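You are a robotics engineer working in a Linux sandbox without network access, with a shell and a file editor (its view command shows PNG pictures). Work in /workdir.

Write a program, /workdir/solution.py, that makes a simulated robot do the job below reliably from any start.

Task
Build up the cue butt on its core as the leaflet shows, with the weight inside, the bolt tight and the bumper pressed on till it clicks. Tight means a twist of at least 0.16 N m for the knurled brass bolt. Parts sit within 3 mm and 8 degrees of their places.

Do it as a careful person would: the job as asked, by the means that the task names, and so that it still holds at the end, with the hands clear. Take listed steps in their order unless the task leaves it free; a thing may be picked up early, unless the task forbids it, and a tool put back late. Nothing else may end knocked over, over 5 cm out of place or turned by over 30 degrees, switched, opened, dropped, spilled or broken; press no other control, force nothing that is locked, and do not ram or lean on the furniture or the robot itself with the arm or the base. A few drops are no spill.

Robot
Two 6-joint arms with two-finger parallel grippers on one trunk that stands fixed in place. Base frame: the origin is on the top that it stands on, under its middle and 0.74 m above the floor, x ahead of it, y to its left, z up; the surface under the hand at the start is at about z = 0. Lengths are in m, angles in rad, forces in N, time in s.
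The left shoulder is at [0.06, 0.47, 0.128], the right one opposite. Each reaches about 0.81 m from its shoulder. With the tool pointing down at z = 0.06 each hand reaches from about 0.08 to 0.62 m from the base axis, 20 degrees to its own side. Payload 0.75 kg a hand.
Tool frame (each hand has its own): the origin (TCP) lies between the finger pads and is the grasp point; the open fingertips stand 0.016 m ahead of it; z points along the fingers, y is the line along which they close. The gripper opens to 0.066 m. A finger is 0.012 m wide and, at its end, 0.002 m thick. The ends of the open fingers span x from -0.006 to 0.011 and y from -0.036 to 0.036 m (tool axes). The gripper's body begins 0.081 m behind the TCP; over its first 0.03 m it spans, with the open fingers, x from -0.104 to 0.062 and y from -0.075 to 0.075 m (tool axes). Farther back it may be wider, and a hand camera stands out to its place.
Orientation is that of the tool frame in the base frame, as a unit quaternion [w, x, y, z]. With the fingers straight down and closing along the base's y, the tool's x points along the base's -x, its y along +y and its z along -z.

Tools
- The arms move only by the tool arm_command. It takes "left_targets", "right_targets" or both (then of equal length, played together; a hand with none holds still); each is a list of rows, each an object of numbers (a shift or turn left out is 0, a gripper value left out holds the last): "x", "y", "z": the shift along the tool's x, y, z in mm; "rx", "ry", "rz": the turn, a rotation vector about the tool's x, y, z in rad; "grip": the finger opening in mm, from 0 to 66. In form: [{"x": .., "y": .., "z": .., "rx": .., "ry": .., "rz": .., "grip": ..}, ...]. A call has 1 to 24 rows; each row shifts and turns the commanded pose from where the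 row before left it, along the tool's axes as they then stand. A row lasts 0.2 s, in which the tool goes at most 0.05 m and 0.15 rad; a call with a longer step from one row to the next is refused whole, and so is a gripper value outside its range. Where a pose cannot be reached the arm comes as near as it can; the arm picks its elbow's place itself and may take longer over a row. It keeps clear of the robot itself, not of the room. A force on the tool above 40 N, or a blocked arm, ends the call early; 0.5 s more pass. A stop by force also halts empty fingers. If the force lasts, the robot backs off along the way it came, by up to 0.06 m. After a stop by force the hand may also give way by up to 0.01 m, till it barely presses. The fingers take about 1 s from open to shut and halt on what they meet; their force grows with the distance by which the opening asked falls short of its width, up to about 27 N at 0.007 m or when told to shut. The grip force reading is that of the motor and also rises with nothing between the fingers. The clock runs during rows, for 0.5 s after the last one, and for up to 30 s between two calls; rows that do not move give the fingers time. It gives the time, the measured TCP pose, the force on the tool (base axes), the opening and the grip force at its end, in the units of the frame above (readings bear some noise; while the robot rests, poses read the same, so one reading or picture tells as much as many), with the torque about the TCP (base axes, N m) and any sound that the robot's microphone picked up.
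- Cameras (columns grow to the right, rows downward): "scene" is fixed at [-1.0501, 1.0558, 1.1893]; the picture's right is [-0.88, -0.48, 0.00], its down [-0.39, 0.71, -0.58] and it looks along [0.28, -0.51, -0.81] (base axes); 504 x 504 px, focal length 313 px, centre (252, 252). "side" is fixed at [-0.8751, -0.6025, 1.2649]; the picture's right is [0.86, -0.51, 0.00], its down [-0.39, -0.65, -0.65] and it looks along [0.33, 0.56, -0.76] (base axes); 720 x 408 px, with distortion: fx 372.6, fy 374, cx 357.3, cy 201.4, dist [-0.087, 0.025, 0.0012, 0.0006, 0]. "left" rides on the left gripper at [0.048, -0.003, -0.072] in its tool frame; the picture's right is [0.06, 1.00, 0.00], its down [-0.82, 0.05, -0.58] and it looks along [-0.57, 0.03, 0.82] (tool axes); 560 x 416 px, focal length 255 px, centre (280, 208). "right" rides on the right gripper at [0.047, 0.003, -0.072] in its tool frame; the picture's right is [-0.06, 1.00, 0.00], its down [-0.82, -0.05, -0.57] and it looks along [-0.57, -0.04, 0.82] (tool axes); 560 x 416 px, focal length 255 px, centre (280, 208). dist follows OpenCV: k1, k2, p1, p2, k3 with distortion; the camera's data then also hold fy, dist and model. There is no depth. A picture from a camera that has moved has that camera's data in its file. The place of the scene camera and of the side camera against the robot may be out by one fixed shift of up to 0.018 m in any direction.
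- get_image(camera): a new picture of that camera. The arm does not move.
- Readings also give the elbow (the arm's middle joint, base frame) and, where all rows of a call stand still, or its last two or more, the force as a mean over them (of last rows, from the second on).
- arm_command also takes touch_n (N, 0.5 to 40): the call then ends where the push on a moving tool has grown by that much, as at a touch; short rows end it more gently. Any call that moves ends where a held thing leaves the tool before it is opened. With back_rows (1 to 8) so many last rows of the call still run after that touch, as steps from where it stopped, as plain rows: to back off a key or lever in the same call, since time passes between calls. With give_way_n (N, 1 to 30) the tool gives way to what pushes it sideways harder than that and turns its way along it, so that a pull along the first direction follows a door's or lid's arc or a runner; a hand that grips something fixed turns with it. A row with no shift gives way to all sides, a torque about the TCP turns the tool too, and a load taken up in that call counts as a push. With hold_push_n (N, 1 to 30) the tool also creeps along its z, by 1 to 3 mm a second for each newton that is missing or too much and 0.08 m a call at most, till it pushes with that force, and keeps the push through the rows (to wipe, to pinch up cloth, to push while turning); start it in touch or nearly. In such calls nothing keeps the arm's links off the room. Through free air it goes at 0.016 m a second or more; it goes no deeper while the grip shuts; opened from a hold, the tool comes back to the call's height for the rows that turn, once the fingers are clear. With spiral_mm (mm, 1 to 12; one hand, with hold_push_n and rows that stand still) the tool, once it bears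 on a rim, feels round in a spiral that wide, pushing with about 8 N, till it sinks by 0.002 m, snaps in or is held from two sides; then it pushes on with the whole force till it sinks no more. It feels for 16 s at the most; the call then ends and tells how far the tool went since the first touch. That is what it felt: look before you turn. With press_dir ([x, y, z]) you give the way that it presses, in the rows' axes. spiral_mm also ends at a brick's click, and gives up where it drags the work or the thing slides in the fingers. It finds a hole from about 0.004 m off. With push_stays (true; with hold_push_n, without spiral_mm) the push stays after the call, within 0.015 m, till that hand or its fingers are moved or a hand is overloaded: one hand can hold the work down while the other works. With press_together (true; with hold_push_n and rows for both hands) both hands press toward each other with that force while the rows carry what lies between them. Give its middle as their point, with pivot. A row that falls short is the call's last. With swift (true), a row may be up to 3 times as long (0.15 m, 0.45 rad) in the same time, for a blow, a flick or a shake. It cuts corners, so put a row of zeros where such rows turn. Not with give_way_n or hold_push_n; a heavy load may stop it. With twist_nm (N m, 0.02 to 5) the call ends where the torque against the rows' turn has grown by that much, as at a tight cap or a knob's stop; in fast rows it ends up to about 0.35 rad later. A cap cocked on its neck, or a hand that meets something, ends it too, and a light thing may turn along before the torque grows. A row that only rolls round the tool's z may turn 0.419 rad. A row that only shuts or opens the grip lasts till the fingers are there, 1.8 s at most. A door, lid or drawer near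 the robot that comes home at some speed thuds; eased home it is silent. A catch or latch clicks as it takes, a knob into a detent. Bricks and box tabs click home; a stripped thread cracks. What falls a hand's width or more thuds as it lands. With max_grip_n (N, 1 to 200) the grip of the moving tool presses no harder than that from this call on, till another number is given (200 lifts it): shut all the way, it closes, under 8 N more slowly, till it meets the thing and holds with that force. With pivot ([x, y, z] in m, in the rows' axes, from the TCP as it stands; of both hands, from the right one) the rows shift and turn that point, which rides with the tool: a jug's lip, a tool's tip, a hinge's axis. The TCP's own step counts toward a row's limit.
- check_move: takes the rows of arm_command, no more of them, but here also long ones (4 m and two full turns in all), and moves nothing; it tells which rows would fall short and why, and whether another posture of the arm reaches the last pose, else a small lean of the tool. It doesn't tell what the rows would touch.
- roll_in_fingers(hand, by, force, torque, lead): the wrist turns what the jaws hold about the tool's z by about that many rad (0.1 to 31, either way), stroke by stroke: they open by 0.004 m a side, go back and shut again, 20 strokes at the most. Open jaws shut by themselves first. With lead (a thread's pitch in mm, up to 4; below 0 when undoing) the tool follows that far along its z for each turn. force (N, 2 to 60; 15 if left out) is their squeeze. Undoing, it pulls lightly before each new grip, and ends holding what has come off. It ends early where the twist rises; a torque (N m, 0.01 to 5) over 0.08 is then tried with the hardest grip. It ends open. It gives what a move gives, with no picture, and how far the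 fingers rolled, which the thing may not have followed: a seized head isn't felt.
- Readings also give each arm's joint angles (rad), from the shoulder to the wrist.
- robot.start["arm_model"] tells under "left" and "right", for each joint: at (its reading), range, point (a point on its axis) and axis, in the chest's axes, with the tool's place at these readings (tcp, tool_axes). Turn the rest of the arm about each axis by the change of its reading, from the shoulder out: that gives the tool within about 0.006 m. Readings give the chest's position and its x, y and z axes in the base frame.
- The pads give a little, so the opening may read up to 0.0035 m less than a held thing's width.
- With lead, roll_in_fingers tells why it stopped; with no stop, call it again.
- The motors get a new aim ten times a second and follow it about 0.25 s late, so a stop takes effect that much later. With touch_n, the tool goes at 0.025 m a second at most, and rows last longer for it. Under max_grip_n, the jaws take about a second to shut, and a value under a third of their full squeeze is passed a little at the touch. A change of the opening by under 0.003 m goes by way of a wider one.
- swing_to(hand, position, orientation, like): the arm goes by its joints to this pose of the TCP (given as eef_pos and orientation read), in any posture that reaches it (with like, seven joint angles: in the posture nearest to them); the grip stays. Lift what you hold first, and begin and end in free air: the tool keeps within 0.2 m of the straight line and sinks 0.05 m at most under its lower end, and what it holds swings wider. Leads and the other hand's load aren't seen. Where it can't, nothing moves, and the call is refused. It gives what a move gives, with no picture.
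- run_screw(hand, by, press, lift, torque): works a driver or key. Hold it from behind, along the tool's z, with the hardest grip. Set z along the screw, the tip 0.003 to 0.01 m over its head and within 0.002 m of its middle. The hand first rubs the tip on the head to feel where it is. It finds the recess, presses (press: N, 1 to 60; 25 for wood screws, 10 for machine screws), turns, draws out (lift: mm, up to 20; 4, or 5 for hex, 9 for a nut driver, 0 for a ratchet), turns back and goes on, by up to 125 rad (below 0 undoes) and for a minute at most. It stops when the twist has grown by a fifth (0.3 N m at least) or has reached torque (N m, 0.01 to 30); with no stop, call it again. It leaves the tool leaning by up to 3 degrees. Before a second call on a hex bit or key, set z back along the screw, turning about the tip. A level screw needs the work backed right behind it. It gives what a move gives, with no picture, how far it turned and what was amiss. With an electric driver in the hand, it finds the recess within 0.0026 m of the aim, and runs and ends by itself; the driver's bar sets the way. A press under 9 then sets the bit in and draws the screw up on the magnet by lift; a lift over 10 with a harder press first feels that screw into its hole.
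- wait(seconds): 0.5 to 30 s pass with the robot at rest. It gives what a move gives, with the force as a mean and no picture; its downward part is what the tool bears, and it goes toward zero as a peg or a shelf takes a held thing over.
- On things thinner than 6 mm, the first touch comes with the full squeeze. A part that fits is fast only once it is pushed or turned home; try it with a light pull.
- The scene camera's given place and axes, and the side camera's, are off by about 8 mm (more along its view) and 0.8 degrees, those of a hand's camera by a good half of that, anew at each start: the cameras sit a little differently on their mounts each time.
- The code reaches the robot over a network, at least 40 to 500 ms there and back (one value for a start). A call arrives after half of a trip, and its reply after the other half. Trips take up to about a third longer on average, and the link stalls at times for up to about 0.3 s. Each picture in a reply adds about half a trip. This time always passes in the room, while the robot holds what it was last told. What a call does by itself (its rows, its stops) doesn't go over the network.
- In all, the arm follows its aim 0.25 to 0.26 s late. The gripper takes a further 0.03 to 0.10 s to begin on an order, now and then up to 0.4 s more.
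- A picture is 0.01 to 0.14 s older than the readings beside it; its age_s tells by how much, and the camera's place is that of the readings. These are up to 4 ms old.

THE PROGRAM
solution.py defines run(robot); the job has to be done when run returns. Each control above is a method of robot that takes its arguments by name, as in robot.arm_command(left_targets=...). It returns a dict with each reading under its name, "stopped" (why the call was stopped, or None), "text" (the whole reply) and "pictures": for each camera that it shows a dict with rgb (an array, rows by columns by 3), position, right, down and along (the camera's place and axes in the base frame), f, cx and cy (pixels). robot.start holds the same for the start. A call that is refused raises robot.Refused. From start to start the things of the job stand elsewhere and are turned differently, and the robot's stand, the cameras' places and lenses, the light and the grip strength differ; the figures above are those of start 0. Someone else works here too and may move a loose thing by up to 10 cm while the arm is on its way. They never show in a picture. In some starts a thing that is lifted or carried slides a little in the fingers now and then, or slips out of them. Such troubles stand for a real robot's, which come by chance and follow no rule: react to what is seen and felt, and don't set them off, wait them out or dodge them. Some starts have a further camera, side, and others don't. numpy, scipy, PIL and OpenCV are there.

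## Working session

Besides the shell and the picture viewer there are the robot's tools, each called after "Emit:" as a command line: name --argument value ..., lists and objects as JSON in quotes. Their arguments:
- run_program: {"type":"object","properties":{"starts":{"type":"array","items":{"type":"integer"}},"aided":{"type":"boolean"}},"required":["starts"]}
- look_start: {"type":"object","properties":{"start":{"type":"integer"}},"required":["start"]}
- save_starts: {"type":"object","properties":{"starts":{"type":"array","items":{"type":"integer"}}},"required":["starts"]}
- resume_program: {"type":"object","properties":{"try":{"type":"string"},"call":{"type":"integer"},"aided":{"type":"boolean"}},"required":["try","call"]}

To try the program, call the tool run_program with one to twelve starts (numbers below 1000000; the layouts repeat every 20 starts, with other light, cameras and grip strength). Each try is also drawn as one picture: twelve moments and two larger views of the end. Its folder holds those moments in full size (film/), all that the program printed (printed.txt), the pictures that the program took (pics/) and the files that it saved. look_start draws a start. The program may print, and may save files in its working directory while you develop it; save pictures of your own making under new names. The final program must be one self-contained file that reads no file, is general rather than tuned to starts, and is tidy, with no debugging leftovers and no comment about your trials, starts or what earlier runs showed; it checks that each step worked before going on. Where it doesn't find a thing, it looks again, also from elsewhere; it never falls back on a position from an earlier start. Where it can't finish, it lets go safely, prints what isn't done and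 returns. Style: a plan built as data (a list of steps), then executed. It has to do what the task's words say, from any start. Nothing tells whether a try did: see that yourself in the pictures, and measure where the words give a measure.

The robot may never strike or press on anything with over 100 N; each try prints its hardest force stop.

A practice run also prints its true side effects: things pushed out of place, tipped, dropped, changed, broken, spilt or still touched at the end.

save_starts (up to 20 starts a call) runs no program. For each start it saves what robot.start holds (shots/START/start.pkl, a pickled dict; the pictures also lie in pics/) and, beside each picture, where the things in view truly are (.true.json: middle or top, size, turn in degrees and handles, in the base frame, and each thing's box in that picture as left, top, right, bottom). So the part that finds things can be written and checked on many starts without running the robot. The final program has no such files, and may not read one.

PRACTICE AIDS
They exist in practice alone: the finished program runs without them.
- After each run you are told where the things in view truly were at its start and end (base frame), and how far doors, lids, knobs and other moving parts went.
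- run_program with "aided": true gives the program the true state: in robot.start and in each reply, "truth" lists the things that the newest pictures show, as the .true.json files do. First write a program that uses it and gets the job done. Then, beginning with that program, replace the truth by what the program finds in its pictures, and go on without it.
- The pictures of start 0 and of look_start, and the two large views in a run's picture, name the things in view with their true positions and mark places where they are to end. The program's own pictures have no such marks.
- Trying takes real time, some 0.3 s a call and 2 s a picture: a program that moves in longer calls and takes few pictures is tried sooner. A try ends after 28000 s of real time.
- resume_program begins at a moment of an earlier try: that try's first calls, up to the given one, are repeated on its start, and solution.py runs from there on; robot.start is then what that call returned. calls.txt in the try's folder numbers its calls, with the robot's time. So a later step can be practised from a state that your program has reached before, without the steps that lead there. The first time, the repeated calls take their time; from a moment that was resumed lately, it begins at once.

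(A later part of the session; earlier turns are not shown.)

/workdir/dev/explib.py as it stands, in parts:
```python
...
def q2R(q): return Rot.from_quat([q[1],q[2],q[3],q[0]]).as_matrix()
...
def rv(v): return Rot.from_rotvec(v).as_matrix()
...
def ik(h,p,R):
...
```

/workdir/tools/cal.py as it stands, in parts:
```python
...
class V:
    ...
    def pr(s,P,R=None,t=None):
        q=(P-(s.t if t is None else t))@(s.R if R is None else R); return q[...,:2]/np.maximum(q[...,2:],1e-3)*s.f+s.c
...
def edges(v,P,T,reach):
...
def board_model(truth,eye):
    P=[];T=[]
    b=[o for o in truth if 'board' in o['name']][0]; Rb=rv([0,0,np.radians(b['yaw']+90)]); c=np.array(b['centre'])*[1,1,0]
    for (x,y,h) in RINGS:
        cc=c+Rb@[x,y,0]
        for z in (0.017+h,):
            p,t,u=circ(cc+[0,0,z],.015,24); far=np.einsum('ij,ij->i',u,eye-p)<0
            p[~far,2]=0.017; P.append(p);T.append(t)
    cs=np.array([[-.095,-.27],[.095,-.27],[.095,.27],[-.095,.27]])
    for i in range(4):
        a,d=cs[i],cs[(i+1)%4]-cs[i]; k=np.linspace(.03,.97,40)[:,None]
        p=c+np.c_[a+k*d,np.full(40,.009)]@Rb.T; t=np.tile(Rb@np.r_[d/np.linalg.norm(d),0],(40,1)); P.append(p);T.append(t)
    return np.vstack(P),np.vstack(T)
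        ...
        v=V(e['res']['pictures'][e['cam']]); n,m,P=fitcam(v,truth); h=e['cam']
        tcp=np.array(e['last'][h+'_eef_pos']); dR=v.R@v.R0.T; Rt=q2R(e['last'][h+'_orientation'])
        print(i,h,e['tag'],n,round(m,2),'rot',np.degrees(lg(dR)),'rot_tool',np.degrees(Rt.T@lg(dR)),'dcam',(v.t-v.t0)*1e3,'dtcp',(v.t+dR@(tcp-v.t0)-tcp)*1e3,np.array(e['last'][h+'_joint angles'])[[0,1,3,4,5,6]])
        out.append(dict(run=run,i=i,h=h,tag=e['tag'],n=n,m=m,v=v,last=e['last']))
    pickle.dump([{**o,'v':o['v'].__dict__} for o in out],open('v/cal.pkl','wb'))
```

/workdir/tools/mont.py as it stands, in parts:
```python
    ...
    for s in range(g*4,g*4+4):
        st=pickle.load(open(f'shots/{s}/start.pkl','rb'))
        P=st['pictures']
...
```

```bash
cd /workdir; python3 - <<'E'
import pickle,numpy as np,cv2
def P(run): return [e['res']['pictures'][e['cam']]['rgb'][::-1,::-1] for e in pickle.load(open(f'runs/{run}/log.pkl','rb')) if e['kind']=='pic']
A=P('005_start2');B=P('004_start2')
def z(im,x,y,w,h,s,g=1): return (255*(cv2.resize(im[y:y+h,x:x+w],None,fx=s,fy=s,interpolation=cv2.INTER_CUBIC)/255.)**g).astype(np.uint8)
r1=np.hstack([z(A[1],260,235,80,80,5),z(A[7],252,245,80,80,5),z(A[9],240,235,80,80,5),z(B[20],160,280,100,100,4)])
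r2=np.hstack([z(A[1],250,290,100,100,4,.7),z(A[18],270,100,133,133,3,.7)[:400,:400].copy() if 0 else cv2.resize(z(A[18],250,80,160,160,3,.7),(400,400)),z(B[16],120,190,100,100,4,.5),z(B[16],350,190,100,100,4,.5)])
r3=np.hstack([z(B[17],200,170,200,100,4,.5),z(B[19],180,170,200,100,4,.5)])
cv2.imwrite('v/a.png',np.vstack([r1,r2,r3])[:,:,::-1])
E
```

```text
(no output)
```

View /workdir/v/a.png

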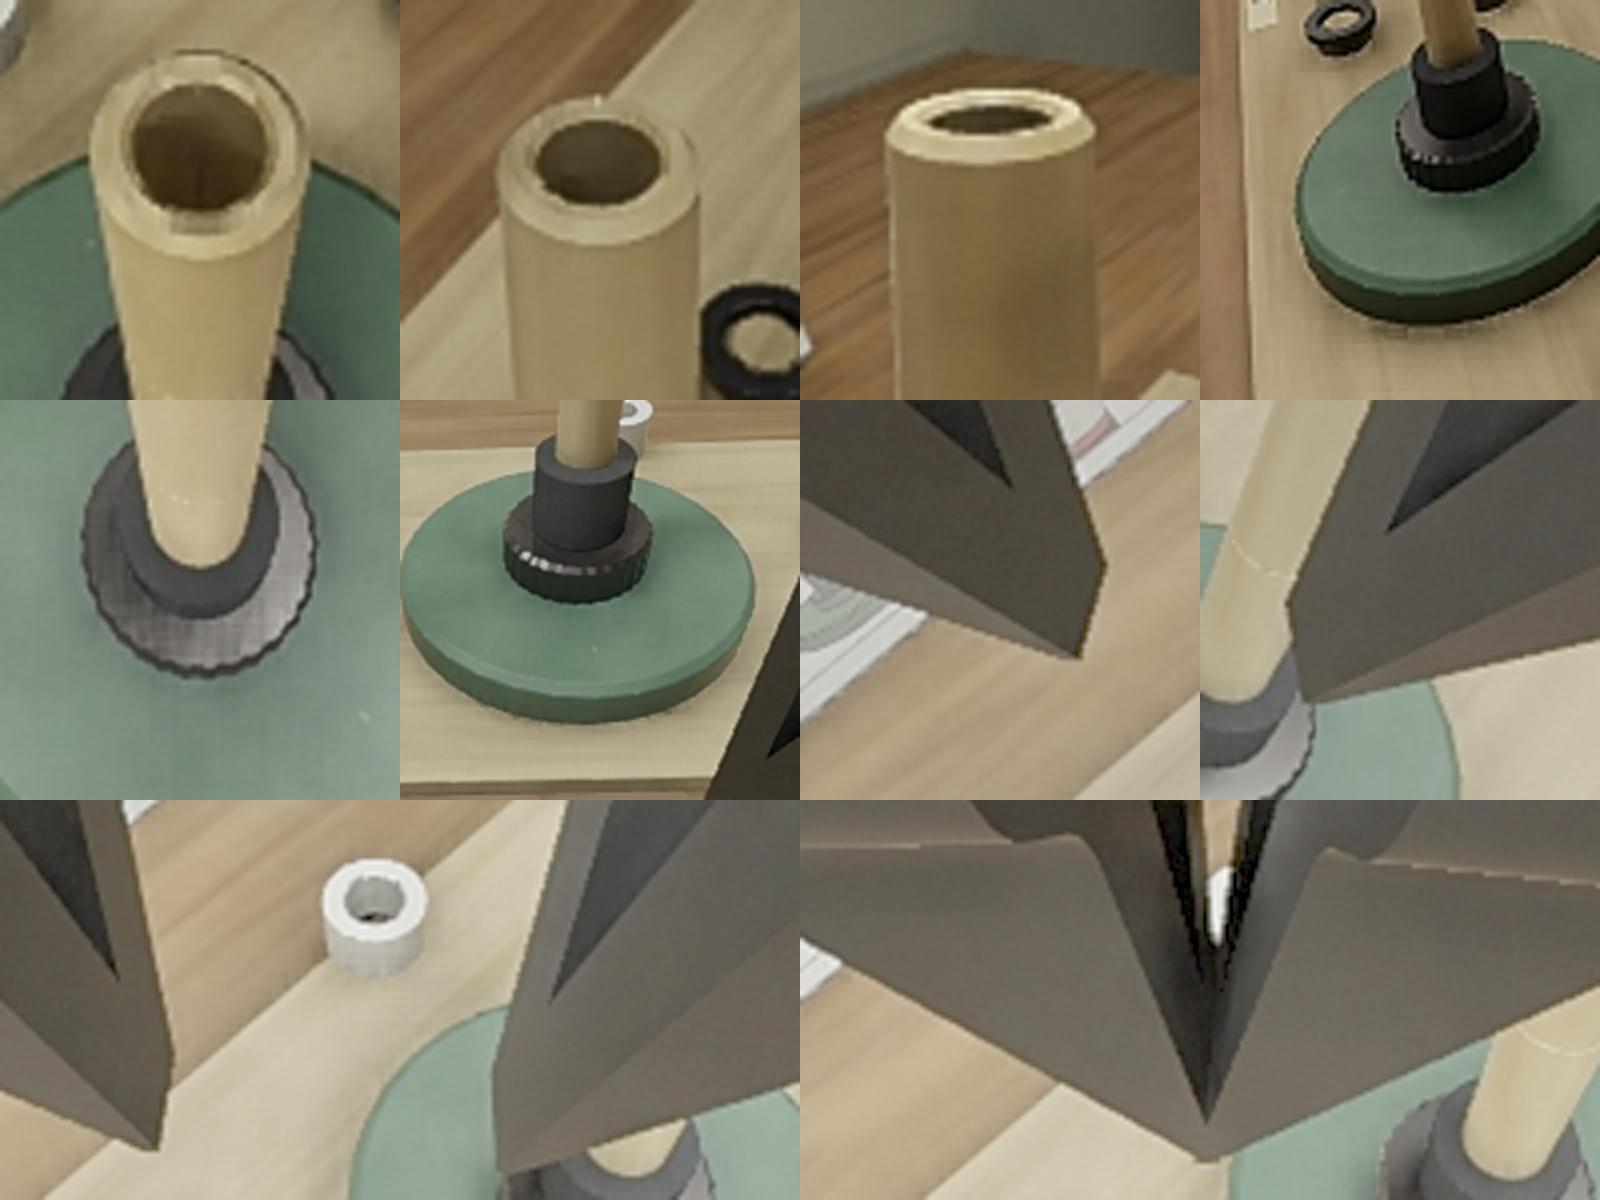

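```bash
cd /workdir; cat > tools/prof.py <<'E'
import sys; sys.path.insert(0,'/workdir/tools')
from cal import *
D=pickle.load(open('v/cal.pkl','rb'))
def mk(d):
    v=V.__new__(V); v.__dict__=d['v']; return v
S=[mk(d) for d in D if d['h']=='left' and d['tag']=='core']
# features: name, r, h, part ('all','near','far','limb')
F=[('basetop',.0605,.014,'far'),('basebot',.062,.0,'near'),('collartop',.015,.056,'near'),('knurl',.024,.028,'near'),('coreout',.0087,.1635,'near'),('coretop',.0073,.165,'far'),('bore',.0055,.1642,'far'),('boren',.0055,.1645,'near'),('corefoot',.0087,.056,'near'),('limb',.0087,0,'limb')]
def model(v,c,x):
    P=[];T=[];K=[]
    for k,(nm,_,_,part) in enumerate(F):
        r,h=x[2*k],x[2*k+1]; e=(v.t-c)*[1,1,0]; d=np.linalg.norm(e); a0=np.arctan2(e[1],e[0])
        if part=='limb':
            for s in(-1,1):
                a=a0+s*np.arccos(min(r/d,1)); z=np.linspace(.062,.158,20); P.append(c+np.c_[np.full(20,r*np.cos(a)),np.full(20,r*np.sin(a)),z]); T.append(np.tile([0,0,1.],(20,1))); K+=[k]*20
            continue
        a=a0+(np.linspace(-1.1,1.1,24) if part=='near' else np.r_[np.linspace(1.4,2.6,12),-np.linspace(1.4,2.6,12)] if nm=='basetop' else np.linspace(1.7,4.58,24))
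        u=np.c_[np.cos(a),np.sin(a),0*a]; P.append(c+r*u+[0,0,h]); T.append(np.c_[-u[:,1],u[:,0],0*a]); K+=[k]*24
    return np.vstack(P),np.vstack(T),np.array(K)
x=np.r_[np.ravel([[f[1],f[2]] for f in F]),np.zeros(3*len(S))]; n=2*len(F); c0=np.array([.303,.04,.009])
for reach in(4,3,2,2,1.5,1.5):
    E=[edges(v,*model(v,c0+x[n+3*i:n+3*i+3],x)[:2],reach) for i,v in enumerate(S)]
    def f(y):
        return np.concatenate([np.einsum('ij,ij->i',v.pr(model(v,c0+y[n+3*i:n+3*i+3],y)[0])-e,nn)*o for i,(v,(e,nn,o)) in enumerate(zip(S,E))]+[y[n:]/.0005,(y[:n]-x[:n])/.01])
    r=least_squares(f,x,loss='cauchy',f_scale=.3,x_scale=.001,max_nfev=30); x=r.x
K=np.tile(model(S[0],c0,x)[2],len(S))
for k,ff in enumerate(F): print(ff[0],x[2*k:2*k+2]*1e3,np.median(abs(r.fun[:len(K)][K==k])).round(2))
print(x[n:].reshape(-1,3).T*1e3)
ims=[]
for i in(1,3,7,9):
    v=S[i]; im=cv2.resize(v.rgb[0:240,200:360],None,fx=3,fy=3,interpolation=cv2.INTER_CUBIC)
    for p in v.pr(model(v,c0+x[n+3*i:n+3*i+3],x)[0]): cv2.circle(im,tuple(np.round((p-[200,0]+.5)*3-.5).astype(int)),1,(255,0,0),-1)
    ims.append(im[::-1,::-1])
cv2.imwrite('v/a.png',np.hstack(ims)[:,:,::-1])
E
python3 tools/prof.py
cat > tools/fing.py <<'E'
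import sys; sys.path.insert(0,'/workdir/tools')
from cal import *
L=[e for e in pickle.load(open('runs/004_start2/log.pkl','rb')) if e['kind']=='pic']
for i in(16,17,18):
    e=L[i]; rgb=e['res']['pictures']['left']['rgb']; m=(cv2.GaussianBlur(rgb.max(2).astype(np.float32),(0,0),.5)<75).astype(np.uint8)
    m=cv2.morphologyEx(m,cv2.MORPH_OPEN,np.ones((2,2)))
    cs,_=cv2.findContours(m,cv2.RETR_EXTERNAL,cv2.CHAIN_APPROX_NONE)
    print(i,e['last']['left_width'])
    for c in cs:
        if cv2.contourArea(c)>5000: print(cv2.approxPolyDP(c,2,True)[:,0].tolist())
E
python3 tools/fing.py
```

```text
basetop [62.28 13.93] 0.15
basebot [61.89 15.2 ] 0.0
collartop [15.59 57.72] 0.04
knurl [23.29 32.55] 0.03
coreout [  9.   164.18] 0.17
coretop [  7.89 165.83] 0.17
bore [  5.59 164.84] 0.11
boren [  6.02 165.67] 0.18
corefoot [ 8.9 55.6] 0.09
limb [9.08 0.  ] 0.13
[[-0.76 -0.69 -0.06 -0.12 -0.09 -0.26  0.31  0.31  0.3   0.06]
 [-0.15 -0.23  0.35  0.48 -0.13 -0.3   0.1  -0.02 -0.01  0.01]
 [-0.1   0.11  1.03  1.08 -1.75 -2.17  0.02  0.04 -0.09 -0.01]]
16 0.0658
[[371, 162], [364, 186], [441, 414], [559, 415], [559, 411], [548, 415], [540, 405], [499, 329], [430, 241], [435, 241], [512, 305], [559, 316], [559, 225], [512, 209], [499, 198], [503, 204], [499, 205]]
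[[235, 125], [226, 124], [220, 119], [199, 120], [191, 125], [184, 136], [193, 127], [209, 124], [220, 130], [197, 137], [186, 152], [182, 146], [181, 151], [0, 191], [0, 292], [27, 287], [100, 235], [105, 237], [38, 308], [0, 359], [0, 415], [197, 415], [212, 404], [258, 382], [256, 377], [225, 393], [218, 400], [212, 399], [192, 409], [183, 410], [173, 408], [176, 406], [171, 404], [173, 402], [164, 406], [160, 402], [157, 403], [155, 398], [148, 401], [145, 398], [99, 388], [155, 254], [162, 249], [164, 251], [173, 248], [162, 243], [161, 239], [189, 176], [188, 164], [196, 152], [203, 150], [210, 153], [215, 160], [211, 176], [228, 168], [233, 158], [241, 151], [241, 132]]
17 0.0299
[[322, 159], [317, 184], [336, 271], [333, 281], [340, 290], [344, 309], [342, 312], [337, 308], [333, 315], [335, 318], [343, 314], [345, 316], [364, 415], [559, 415], [559, 239], [519, 240]]
[[226, 127], [217, 122], [204, 121], [195, 124], [187, 132], [187, 135], [192, 129], [209, 125], [221, 131], [220, 135], [211, 134], [197, 139], [187, 153], [187, 165], [199, 152], [206, 152], [214, 158], [208, 162], [134, 185], [118, 181], [113, 183], [104, 195], [49, 213], [26, 218], [0, 215], [0, 415], [171, 415], [237, 180], [236, 153], [239, 141]]
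18 0.01
[[293, 159], [293, 200], [321, 415], [559, 415], [558, 248], [523, 236], [458, 237], [297, 158]]
[[264, 156], [231, 167], [238, 149], [232, 132], [217, 122], [203, 121], [196, 123], [189, 131], [198, 126], [210, 125], [222, 133], [198, 138], [188, 151], [186, 162], [188, 165], [198, 152], [209, 153], [215, 160], [213, 173], [138, 204], [134, 203], [138, 194], [132, 183], [114, 182], [107, 190], [109, 196], [117, 203], [130, 206], [110, 216], [100, 214], [96, 216], [96, 220], [41, 214], [22, 214], [0, 219], [0, 415], [217, 415], [263, 183]]
```

View /workdir/v/a.png

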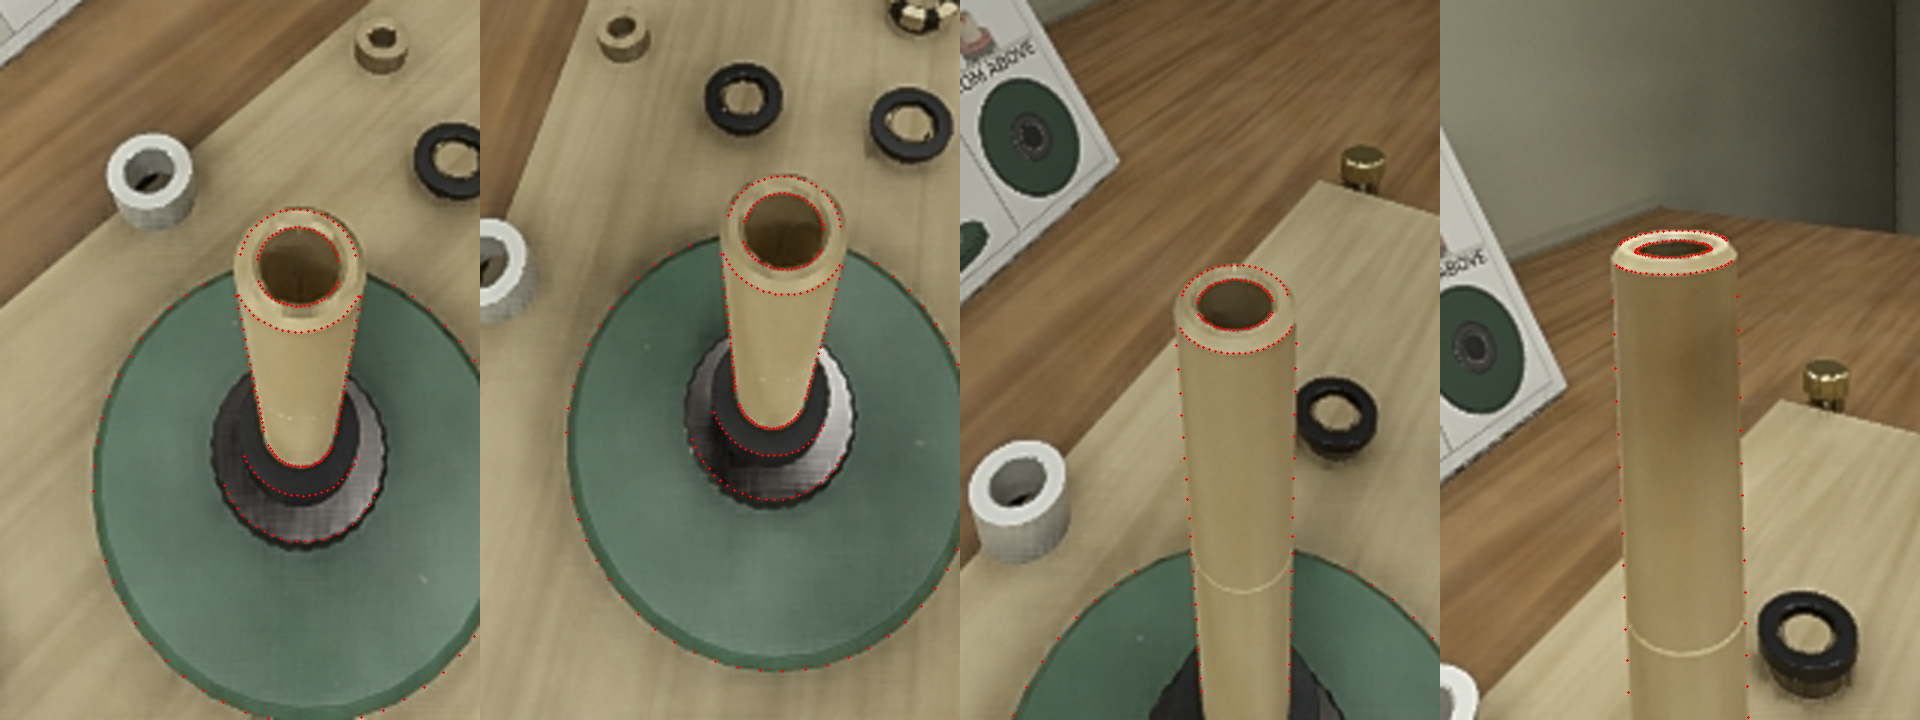

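```bash
cd /workdir; cat > tools/fing.py <<'E'
import sys; sys.path.insert(0,'/workdir/tools')
from cal import *
obs=[]  # (view in tool frame, width, camid)
def add(p,last,h,cid):
    v=V(p); R=q2R(last[h+'_orientation']); t=np.array(last[h+'_eef_pos']); v.R=R.T@v.R; v.t=R.T@(v.t-t); v.mask[:]=0; obs.append((v,last[h+'_width'],cid))
for s in range(20):
    st=pickle.load(open(f'shots/{s}/start.pkl','rb'))
    for k,h in enumerate(('left','right')): add(st['pictures'][h],st,h,2*s+k)
L=[e for e in pickle.load(open('runs/004_start2/log.pkl','rb')) if e['kind']=='pic']
for i in(16,17,18):
    add(L[i]['res']['pictures']['left'],L[i]['last'],'left',4); obs[-1][0].R=obs[4][0].R; obs[-1][0].t=obs[4][0].t
print(np.array([o[0].t for o in obs[:40:2]]).T*1e3)
def model(x,w):
    A=x[0:3];B=x[3:6];C=np.r_[x[6:8],-.008];D=np.r_[x[8:10],-.008];E=np.r_[x[10:13]]
    P=[];T=[]
    for s in(-1,1):
        for a,b,n in((E,C,12),(A,B,8),(B,D,12)):
            k=np.linspace(.15,.85,n)[:,None] if n==8 else np.linspace(.12,1,n)[:,None]
            P.append(((a+k*(b-a))+[0,w/2,0])*[1,s,1]); T.append(np.tile((b-a)*[1,s,1]/np.linalg.norm(b-a),(n,1)))
    return np.vstack(P),np.vstack(T)
x=np.array([.0055,0,.016,-.005,0,.016,.012,.012,-.009,.001,.0055,.001,.016]); M=np.zeros((40,6))
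def cam(v,m): return v.R@rv(m[3:]),v.t+m[:3]
def ed(v,m,P,T,reach):
    R,t=v.R,v.t; v.R,v.t=cam(v,m); r=edges(v,P,T,reach); v.R,v.t=R,t; return r
# coarse
for v,w,c in obs[:40]:
    P,T=model(x,w); dark=cv2.GaussianBlur((v.img.max(2)<60).astype(np.float32),(0,0),1); best=(-1e9,)
    Q=P+np.where(P[:,1:2]>0,1,-1)*np.array([0,.0012,0])*np.r_[[[-1]]*12,[[1]]*20,[[-1]]*12,[[1]]*20]*-1*-1
    gx=cv2.Sobel(dark,cv2.CV_32F,1,0);gy=cv2.Sobel(dark,cv2.CV_32F,0,1);G=cv2.GaussianBlur(np.hypot(gx,gy),(0,0),1.5)
    for d in np.mgrid[-8:9,-8:9,-10:11:2].reshape(3,-1).T*.001:
        p=v.pr(P,t=v.t+d).astype(np.float32); s=cv2.remap(G,p[:,:1],p[:,1:],cv2.INTER_LINEAR).sum()
        if s>best[0]: best=(s,d)
    M[c,:3]=best[1]
for it,reach in enumerate((6,5,4,3,3,2,2,1.5)):
    E=[ed(v,M[c],*model(x,w),reach) for v,w,c in obs]
    def f(y):
        m=y[13:].reshape(40,6); cache={}
        return np.concatenate([np.einsum('ij,ij->i',v.pr(cache.setdefault(w,model(y,w)[0]) if w not in cache else cache[w],*cam(v,m[c]))-e,n)*o*(3 if i>=40 else 1) for i,((v,w,c),(e,n,o)) in enumerate(zip(obs,E))]+[(m/[.003,.003,.003,.005,.005,.005]).ravel()*.3,(y[:13]-x)/.01])
    r=least_squares(f,np.r_[x,M.ravel()],loss='soft_l1',f_scale=.3,x_scale=.001,max_nfev=6); x=r.x[:13]; M=r.x[13:].reshape(40,6)
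    print(x*1e3,np.median(abs(r.fun)))
print(M.mean(0)*1e3,M.std(0)*1e3,M[4]*1e3,M[5]*1e3)
print(np.median(r.fun[:64*43].reshape(43,64),0))
E
time python3 tools/fing.py
```

```text
[[ 47.68  47.88  46.86  48.32  47.19  47.97  46.66  47.54  48.46  48.21  47.77  46.91  47.08  46.77  47.65  47.33  48.56  46.87  47.77  45.16]
 [ -2.45  -2.26  -3.34  -2.15  -1.82  -3.29  -3.29  -2.    -3.52  -2.07  -1.96  -4.    -3.56  -2.3   -4.2   -2.31  -2.65  -2.6   -3.35  -3.11]
 [-71.06 -70.65 -70.31 -70.75 -70.38 -70.75 -70.52 -70.88 -70.1  -70.19 -70.59 -70.32 -70.61 -70.4  -70.52 -70.49 -70.24 -70.51 -70.6  -68.12]]
[ 5.5  -0.59 16.18 -4.35  0.24 16.62 11.2  11.82 -9.89  1.11  6.75  1.28 16.48] 0.3820660067105461
[  5.56  -0.19  16.6   -3.54  -0.09  16.7   11.13  12.55 -12.29   2.31   6.47   1.51  16.51] 0.1905762437133747
[  5.56  -0.09  16.61  -3.52  -0.1   16.73  11.18  12.59 -12.43   2.37   6.4    1.55  16.52] 0.1721246955368934
[  5.61  -0.01  16.83  -3.46  -0.12  16.63  11.18  12.73 -12.47   2.41   6.34   1.79  16.55] 0.11911906356389003
[  5.61  -0.01  16.82  -3.46  -0.12  16.63  11.18  12.72 -12.46   2.41   6.34   1.78  16.55] 0.11188491929842401
[  5.61  -0.01  16.81  -3.46  -0.12  16.62  11.21  12.63 -12.44   2.4    6.36   1.73  16.53] 0.10872714977367354
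[  5.61  -0.01  16.77  -3.45  -0.12  16.6   11.22  12.62 -12.42   2.4    6.38   1.7   16.52] 0.10857266253206589
[  5.64   0.    16.88  -3.39  -0.12  16.63  11.37  12.46 -12.36   2.4    6.41   1.57  16.72] 0.08490636513386184
[-1.46 -0.16 -0.23 -0.    0.1  -0.35] [4.31 3.46 5.53 1.09 0.81 5.04] [-3.51  1.69  2.78 -3.34 -0.04  1.  ] [-5.52  1.71  5.9  -0.04 -0.21 -5.16]
[ 0.    0.    0.01 -0.01  0.    0.01  0.01 -0.    0.    0.01  0.    0.01  0.01  0.   -0.    0.    0.    0.02  0.01  0.02  0.    0.01  0.    0.    0.01 -0.    0.01  0.02  0.   -0.01 -0.03 -0.01  0.
  0.02  0.02  0.   -0.02  0.03  0.02 -0.01 -0.01  0.03 -0.02 -0.    0.01 -0.01 -0.01  0.02  0.05 -0.01 -0.   -0.02  0.03  0.01 -0.01 -0.02  0.   -0.03 -0.01 -0.02 -0.01 -0.05 -0.01 -0.01]
real	0m18.897s
user	0m23.052s
sys	0m0.456s
```

```bash
cd /workdir; cat > tools/a3.py <<'E'
import pickle,numpy as np,sys
np.set_printoptions(precision=1,suppress=True,linewidth=200)
sys.path.insert(0,'dev'); from explib import *
L=pickle.load(open('runs/004_start2/log.pkl','rb'))
for e in L:
    if e['kind']=='go' and abs(e['res']['time_s']-106.9)<.01: print([l for l in e['res']['text'].split('\n') if 'left_' not in l and 'right_' not in l])
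for run,sel in(('004',slice(1,40)),('005',slice(0,75))):
  L=pickle.load(open(f'runs/{run}_start2/log.pkl','rb')); prev=None
  for e in L[sel]:
    if e['kind'] not in('go','wait') or e.get('hand','left')!='left': continue
    r=e['res']; q=ik('left',r['left_eef_pos'],q2R(r['left_orientation'])); a=ik('left',*e['C']['left'])
    if prev is not None: print(r['time_s'],'moved',(q-prev)*1e3,'lag',(a-q)*1e3, np.round(q[1],2))
    prev=q
E
python3 tools/a3.py
```

```text
['time_s: 106.9', 'left hand out of reach, approached as far as the arm can: row 3 (row 3: joint 5 at its end (1 is at the shoulder); short by 0.011 m and 0.0 rad)', "left joints allow a turn about the tool's z of: [3.491, -2.618]", 'chest position: [-0.0002, -0.0002, 0.128]', 'chest axes: [[1.0, 0.0, 0.0], [0.0, 1.0, 0.0], [0.0, 0.0, 1.0]]']
5.4 moved [-0.2 -3.9  7.4 -0.5 -0.7 -2.2] lag [-3.1 -7.1  5.2  0.5 -0.9 -7.1] -0.09
8.0 moved [-0.8  0.1  0.2  1.2  1.3 -0.8] lag [-2.2 -7.2  5.  -0.7 -2.2 -6.3] -0.09
8.7 moved [-0.2 -0.2  0.6 -0.  -0.4 -0.2] lag [ 1.7 -4.2  1.3 -0.7 -1.5 -2.3] -0.09
9.5 moved [ 0.2 -0.3  0.3  0.  -0.   0.2] lag [ 5.2 -1.  -2.2 -0.7 -1.2  1.2] -0.09
10.3 moved [ 4.1 -0.  -0.7  0.   0.7  2.1] lag [ 4.8  1.9 -4.8 -0.7 -1.5  2.7] -0.09
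11.1 moved [ 4.   0.7 -0.4  0.  -0.3  4. ] lag [ 4.5  4.1 -7.6 -0.7 -0.9  2.4] -0.09
11.9 moved [ 2.6 -0.   0.3  0.  -0.3  2.6] lag [  5.5   7.1 -11.2  -0.7  -0.3   3.4] -0.09
12.7 moved [ 4.1 -1.6  0.8 -1.2 -0.8  4. ] lag [  5.   11.6 -15.3   0.4   0.9   3.1] -0.09
13.5 moved [ 5.8  4.7 -5.2  0.   0.5  5.8] lag [  2.8   9.9 -13.4   0.4   0.7   0.8] -0.09
14.3 moved [ 1.8  4.  -4.4  0.   0.5  1.8] lag [  4.6   8.9 -12.3   0.4   0.6   2.6] -0.08
15.1 moved [ 2.7  4.3 -4.8  0.   0.5  2.7] lag [  5.4   7.6 -10.9   0.4   0.5   3.4] -0.08
15.8 moved [ 2.7  1.  -0.8  0.  -0.2  2.7] lag [  6.3   9.6 -13.5   0.4   1.1   4.3] -0.08
16.6 moved [-0.2 -1.4  0.8  0.4 -2.3 -0.2] lag [  2.9   8.  -11.    0.    3.    0.9] -0.08
17.4 moved [0. 0. 0. 0. 0. 0.] lag [-0.7  5.  -7.6  0.   2.6 -2.7] -0.08
18.2 moved [-1.7  0.3 -0.7  0.   0.4  0.3] lag [-2.6  1.7 -3.6  0.   1.9 -6.6] -0.08
19.0 moved [-2.1  0.4 -1.1  0.   0.7 -0.1] lag [ -4.1  -1.6   0.8   0.    0.8 -10.1] -0.08
19.8 moved [-4.5 -0.5  0.8  0.  -0.4 -4.5] lag [-3.1 -4.1  3.3  0.   0.8 -9.1] -0.08
20.6 moved [-2.8 -0.3  0.6  0.  -0.4 -4.8] lag [-4.  -6.8  5.9  0.   0.9 -8. ] -0.08
21.4 moved [-6.  -0.5  2.2  0.7  2.7 -6. ] lag [-1.6 -9.2  7.  -0.7 -2.1 -5.6] -0.08
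22.1 moved [-0.4 -4.5  7.1 -1.6 -1.4 -0.5] lag [-4.8 -7.6  3.1  0.9 -1.1 -8.8] -0.08
22.9 moved [-6.3 -1.6  0.5  1.6 -0.  -6.2] lag [-2.3 -8.8  5.8 -0.7 -1.4 -6.3] -0.09
23.7 moved [-0.2 -4.3  6.1 -1.6 -0.7 -0.3] lag [-5.7 -7.4  2.8  0.9 -1.  -9.7] -0.09
24.5 moved [-4.4 -1.7 -0.1  1.6  0.7 -4.3] lag [-5.1 -8.6  6.1 -0.7 -2.  -9.1] -0.09
25.3 moved [-5.  -2.7  3.9 -0.  -1.3 -3. ] lag [-3.9 -8.7  5.3 -0.7 -1.  -9.9] -0.09
26.1 moved [-5.3 -5.6  6.9 -0.  -1.2 -5.3] lag [-2.4 -5.9  1.5 -0.6  0.  -8.4] -0.1
26.9 moved [-2.2  0.1 -1.7 -0.   1.7 -2.2] lag [ -3.9  -8.7   6.2  -0.6  -1.9 -10. ] -0.1
27.6 moved [-0.1 -0.5  0.5 -0.  -0.  -0.1] lag [-0.1 -5.5  2.7 -0.6 -1.6 -6.1] -0.1
28.4 moved [ 0.  -0.   0.4 -0.  -0.3 -0. ] lag [ 3.7 -2.7 -0.8 -0.6 -1.  -2.4] -0.1
29.2 moved [ 0.4 -0.1  0.1  0.  -0.   0.4] lag [ 7.   0.3 -4.  -0.6 -0.7  1. ] -0.1
30.0 moved [ 4.5 -0.6  0.   0.   0.6  2.5] lag [ 6.2  3.7 -7.1 -0.6 -1.   2.2] -0.1
30.9 moved [ 4.   0.2 -0.9  0.   0.7  2. ] lag [ 6.   6.4 -9.3 -0.7 -1.4  4. ] -0.1
31.7 moved [ 4.1 -0.1  0.8  0.  -0.7  4.1] lag [  5.5   9.3 -13.3  -0.7  -0.4   3.5] -0.1
32.4 moved [ 2.9  3.5 -4.5  0.   1.   2.9] lag [  6.3   8.7 -12.   -0.7  -1.1   4.2] -0.1
33.2 moved [ 4.9  1.  -1.1 -1.1 -1.5  4.9] lag [  5.   10.6 -14.1   0.5   0.7   3. ] -0.1
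34.0 moved [ 1.2  0.5 -1.3  0.   0.7  1.2] lag [ 6.5  6.1 -8.4  0.5 -0.5  4.5] -0.1
34.8 moved [ 3.4 -0.6  0.3  1.6 -0.9  3.5] lag [ 5.8  2.6 -4.3 -1.2 -0.   3.7] -0.1
35.6 moved [ 4.2  0.9 -1.   0.   0.1  4.2] lag [ 4.2 -2.3  1.2 -1.2 -0.5  2.1] -0.1
6.3 moved [  -1.2  -12.6  154.4    3.1 -129.3    2.1] lag [ -4.3 -21.9   9.   -1.8  -1.1   6.9] 0.53
8.4 moved [   0.1   19.1 -167.4   -0.6  136.8  602.7] lag [-4.4  1.3  1.3 -1.2 -5.2  4.2] 0.55
9.7 moved [  -1.   -19.6  167.6    1.4 -134.6    0.3] lag [ -3.4 -21.4   8.8  -2.6  -3.3   3.8] 0.53
13.2 moved [   -2.9    14.1  -158.6     1.    126.7 -1392.5] lag [-0.5  6.8 -7.6 -3.7  2.7 -3.6] 0.54
14.5 moved [  -0.3  -19.9  165.3    0.6 -132.1    1.3] lag [ -0.2 -15.6   2.1  -4.3   2.1  -4.9] 0.53
17.6 moved [ -25.3 -478.9  698.4   45.  -714.1  957.1] lag [  6.1 -13.2   4.8  -7.1  -6.8   6.3] 0.05
18.9 moved [  5.3  34.   16.9  -0.6 -73.4   0.8] lag [ 3.7  7.4  7.1 -6.  -7.2  5.1] 0.08
20.8 moved [ -16.4 -256.1  454.9  155.3 -575.9 -151.7] lag [-3.2 -8.1  3.  -1.  -2.8 -3.2] -0.18
22.1 moved [  0.3  78.4 -20.3  16.7 -57.8 -14.4] lag [  3.7   9.  -12.8   0.6  -4.4  -5.8] -0.1
23.2 moved [  1.7 -19.4 -87.  -55.5 118.6  53.3] lag [  2.   -7.9 -16.3  -3.6   1.4   5.2] -0.12
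26.1 moved [ 784.  -117.8 -153.  -180.9 1138.5  198.5] lag [ -9.6  13.1 -18.4  15.8   7.8  -8.4] -0.23
28.1 moved [  -2.5   89.9  334.4    0.6 -436.2   -0.1] lag [-7.   9.7  4.9 15.2 -0.2 -8.3] -0.14
29.6 moved [  -0.6   57.7   70.    -1.  -127.6   -0.3] lag [-6.5 10.   2.9 16.2  1.5 -8. ] -0.09
31.5 moved [   3.1 -130.2 -402.8   -0.4  563.     0.5] lag [ -9.5  -4.3 -19.9  16.6   8.7  -8.5] -0.22
32.2 moved [ 0.1 -0.7 -0.6  0.   1.4  0.1] lag [ -9.6  -3.6 -19.3  16.6   7.3  -8.6] -0.22
34.0 moved [-264.2  453.4 -567.9    5.8   98.5 -261.1] lag [ -6.1  16.9 -26.7  10.8  10.2  -8.2] 0.24
36.0 moved [  -1.3   59.8  364.    -2.  -435.4   -0.3] lag [-4.9  7.5  8.2 12.8 -3.7 -7.9] 0.3
37.5 moved [  -0.3   39.6   67.1    0.3 -108.5    0.8] lag [-4.6 10.6  0.7 12.4  2.5 -8.8] 0.33
39.4 moved [   1.7  -74.9 -436.4    1.6  544.4   -0.3] lag [ -6.3  -7.6 -21.3  10.9   9.6  -8.5] 0.26
40.2 moved [-0.8  1.4 -7.  -0.   5.6 -0.8] lag [ -5.5  -9.  -14.3  10.9   4.   -7.6] 0.26
41.4 moved [-167.2 -210.6  264.8    7.   -66.2 -465.6] lag [ -6.6 -10.9   6.5   3.9  -2.9 -10.4] 0.05
43.4 moved [  -1.5   64.4  371.1   -1.3 -455.2   -1.2] lag [-5.2  6.5  8.6  5.2 -2.6 -9.2] 0.12
44.9 moved [  -1.3   65.    75.    -0.4 -140.    -0.5] lag [-3.8  9.6  7.5  5.6 -4.5 -8.7] 0.18
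47.0 moved [   2.6 -130.8 -424.4    0.9  587.8   -0.4] lag [ -6.5  -9.5 -15.1   4.7   4.5  -8.3] 0.05
47.8 moved [-0.4  0.  -2.4 -0.   2.3 -0.4] lag [ -6.1  -9.5 -12.7   4.7   2.1  -7.9] 0.05
49.3 moved [-467.6 -339.4  455.   578.6 -320.6 -574.2] lag [-3.1 -3.5  6.2  7.7 -3.6 -8.5] -0.29
51.5 moved [-164.7  141.7  402.4  186.8 -345.  -528.5] lag [-3.7  9.5  6.4 -7.9 -7.4  2.7] -0.15
53.0 moved [  78.2  102.5   27.1   94.9 -137.   -61.5] lag [ 2.7  9.1  8.  -6.1 -7.3  0.1] -0.05
55.1 moved [  74.8 -243.8 -407.3 -266.   476.2  568.9] lag [  8.7  -3.9 -16.   -8.    2.2  12.6] -0.29
55.9 moved [ 0.9  0.3 -4.  -0.6  3.1  0.9] lag [  7.8  -4.2 -12.1  -7.5  -1.   11.6] -0.29
57.9 moved [-105.1  465.3 -663.7 -574.9  373.8   14.4] lag [ -0.6   8.1 -11.2 -14.2  -3.6  -5.9] 0.18
59.9 moved [  -1.8   66.   368.6   -3.4 -450.1   -2.8] lag [  1.2   5.4   8.7 -10.8  -5.4  -3.1] 0.24
61.4 moved [  -0.6   62.2   71.3    0.7 -133.5   -2.2] lag [  1.8   4.   10.3 -11.5  -5.6  -0.9] 0.3
63.5 moved [   0.  -110.7 -432.4    0.7  575.6   -1.7] lag [  1.8  -9.4 -18.7 -12.2   4.3   0.8] 0.19
66.4 moved [ 982.4 -679.5  486.4  -19.4  171.1  975.6] lag [-10.2   0.4  -7.2   7.2   5.1  -4.3] -0.49
```

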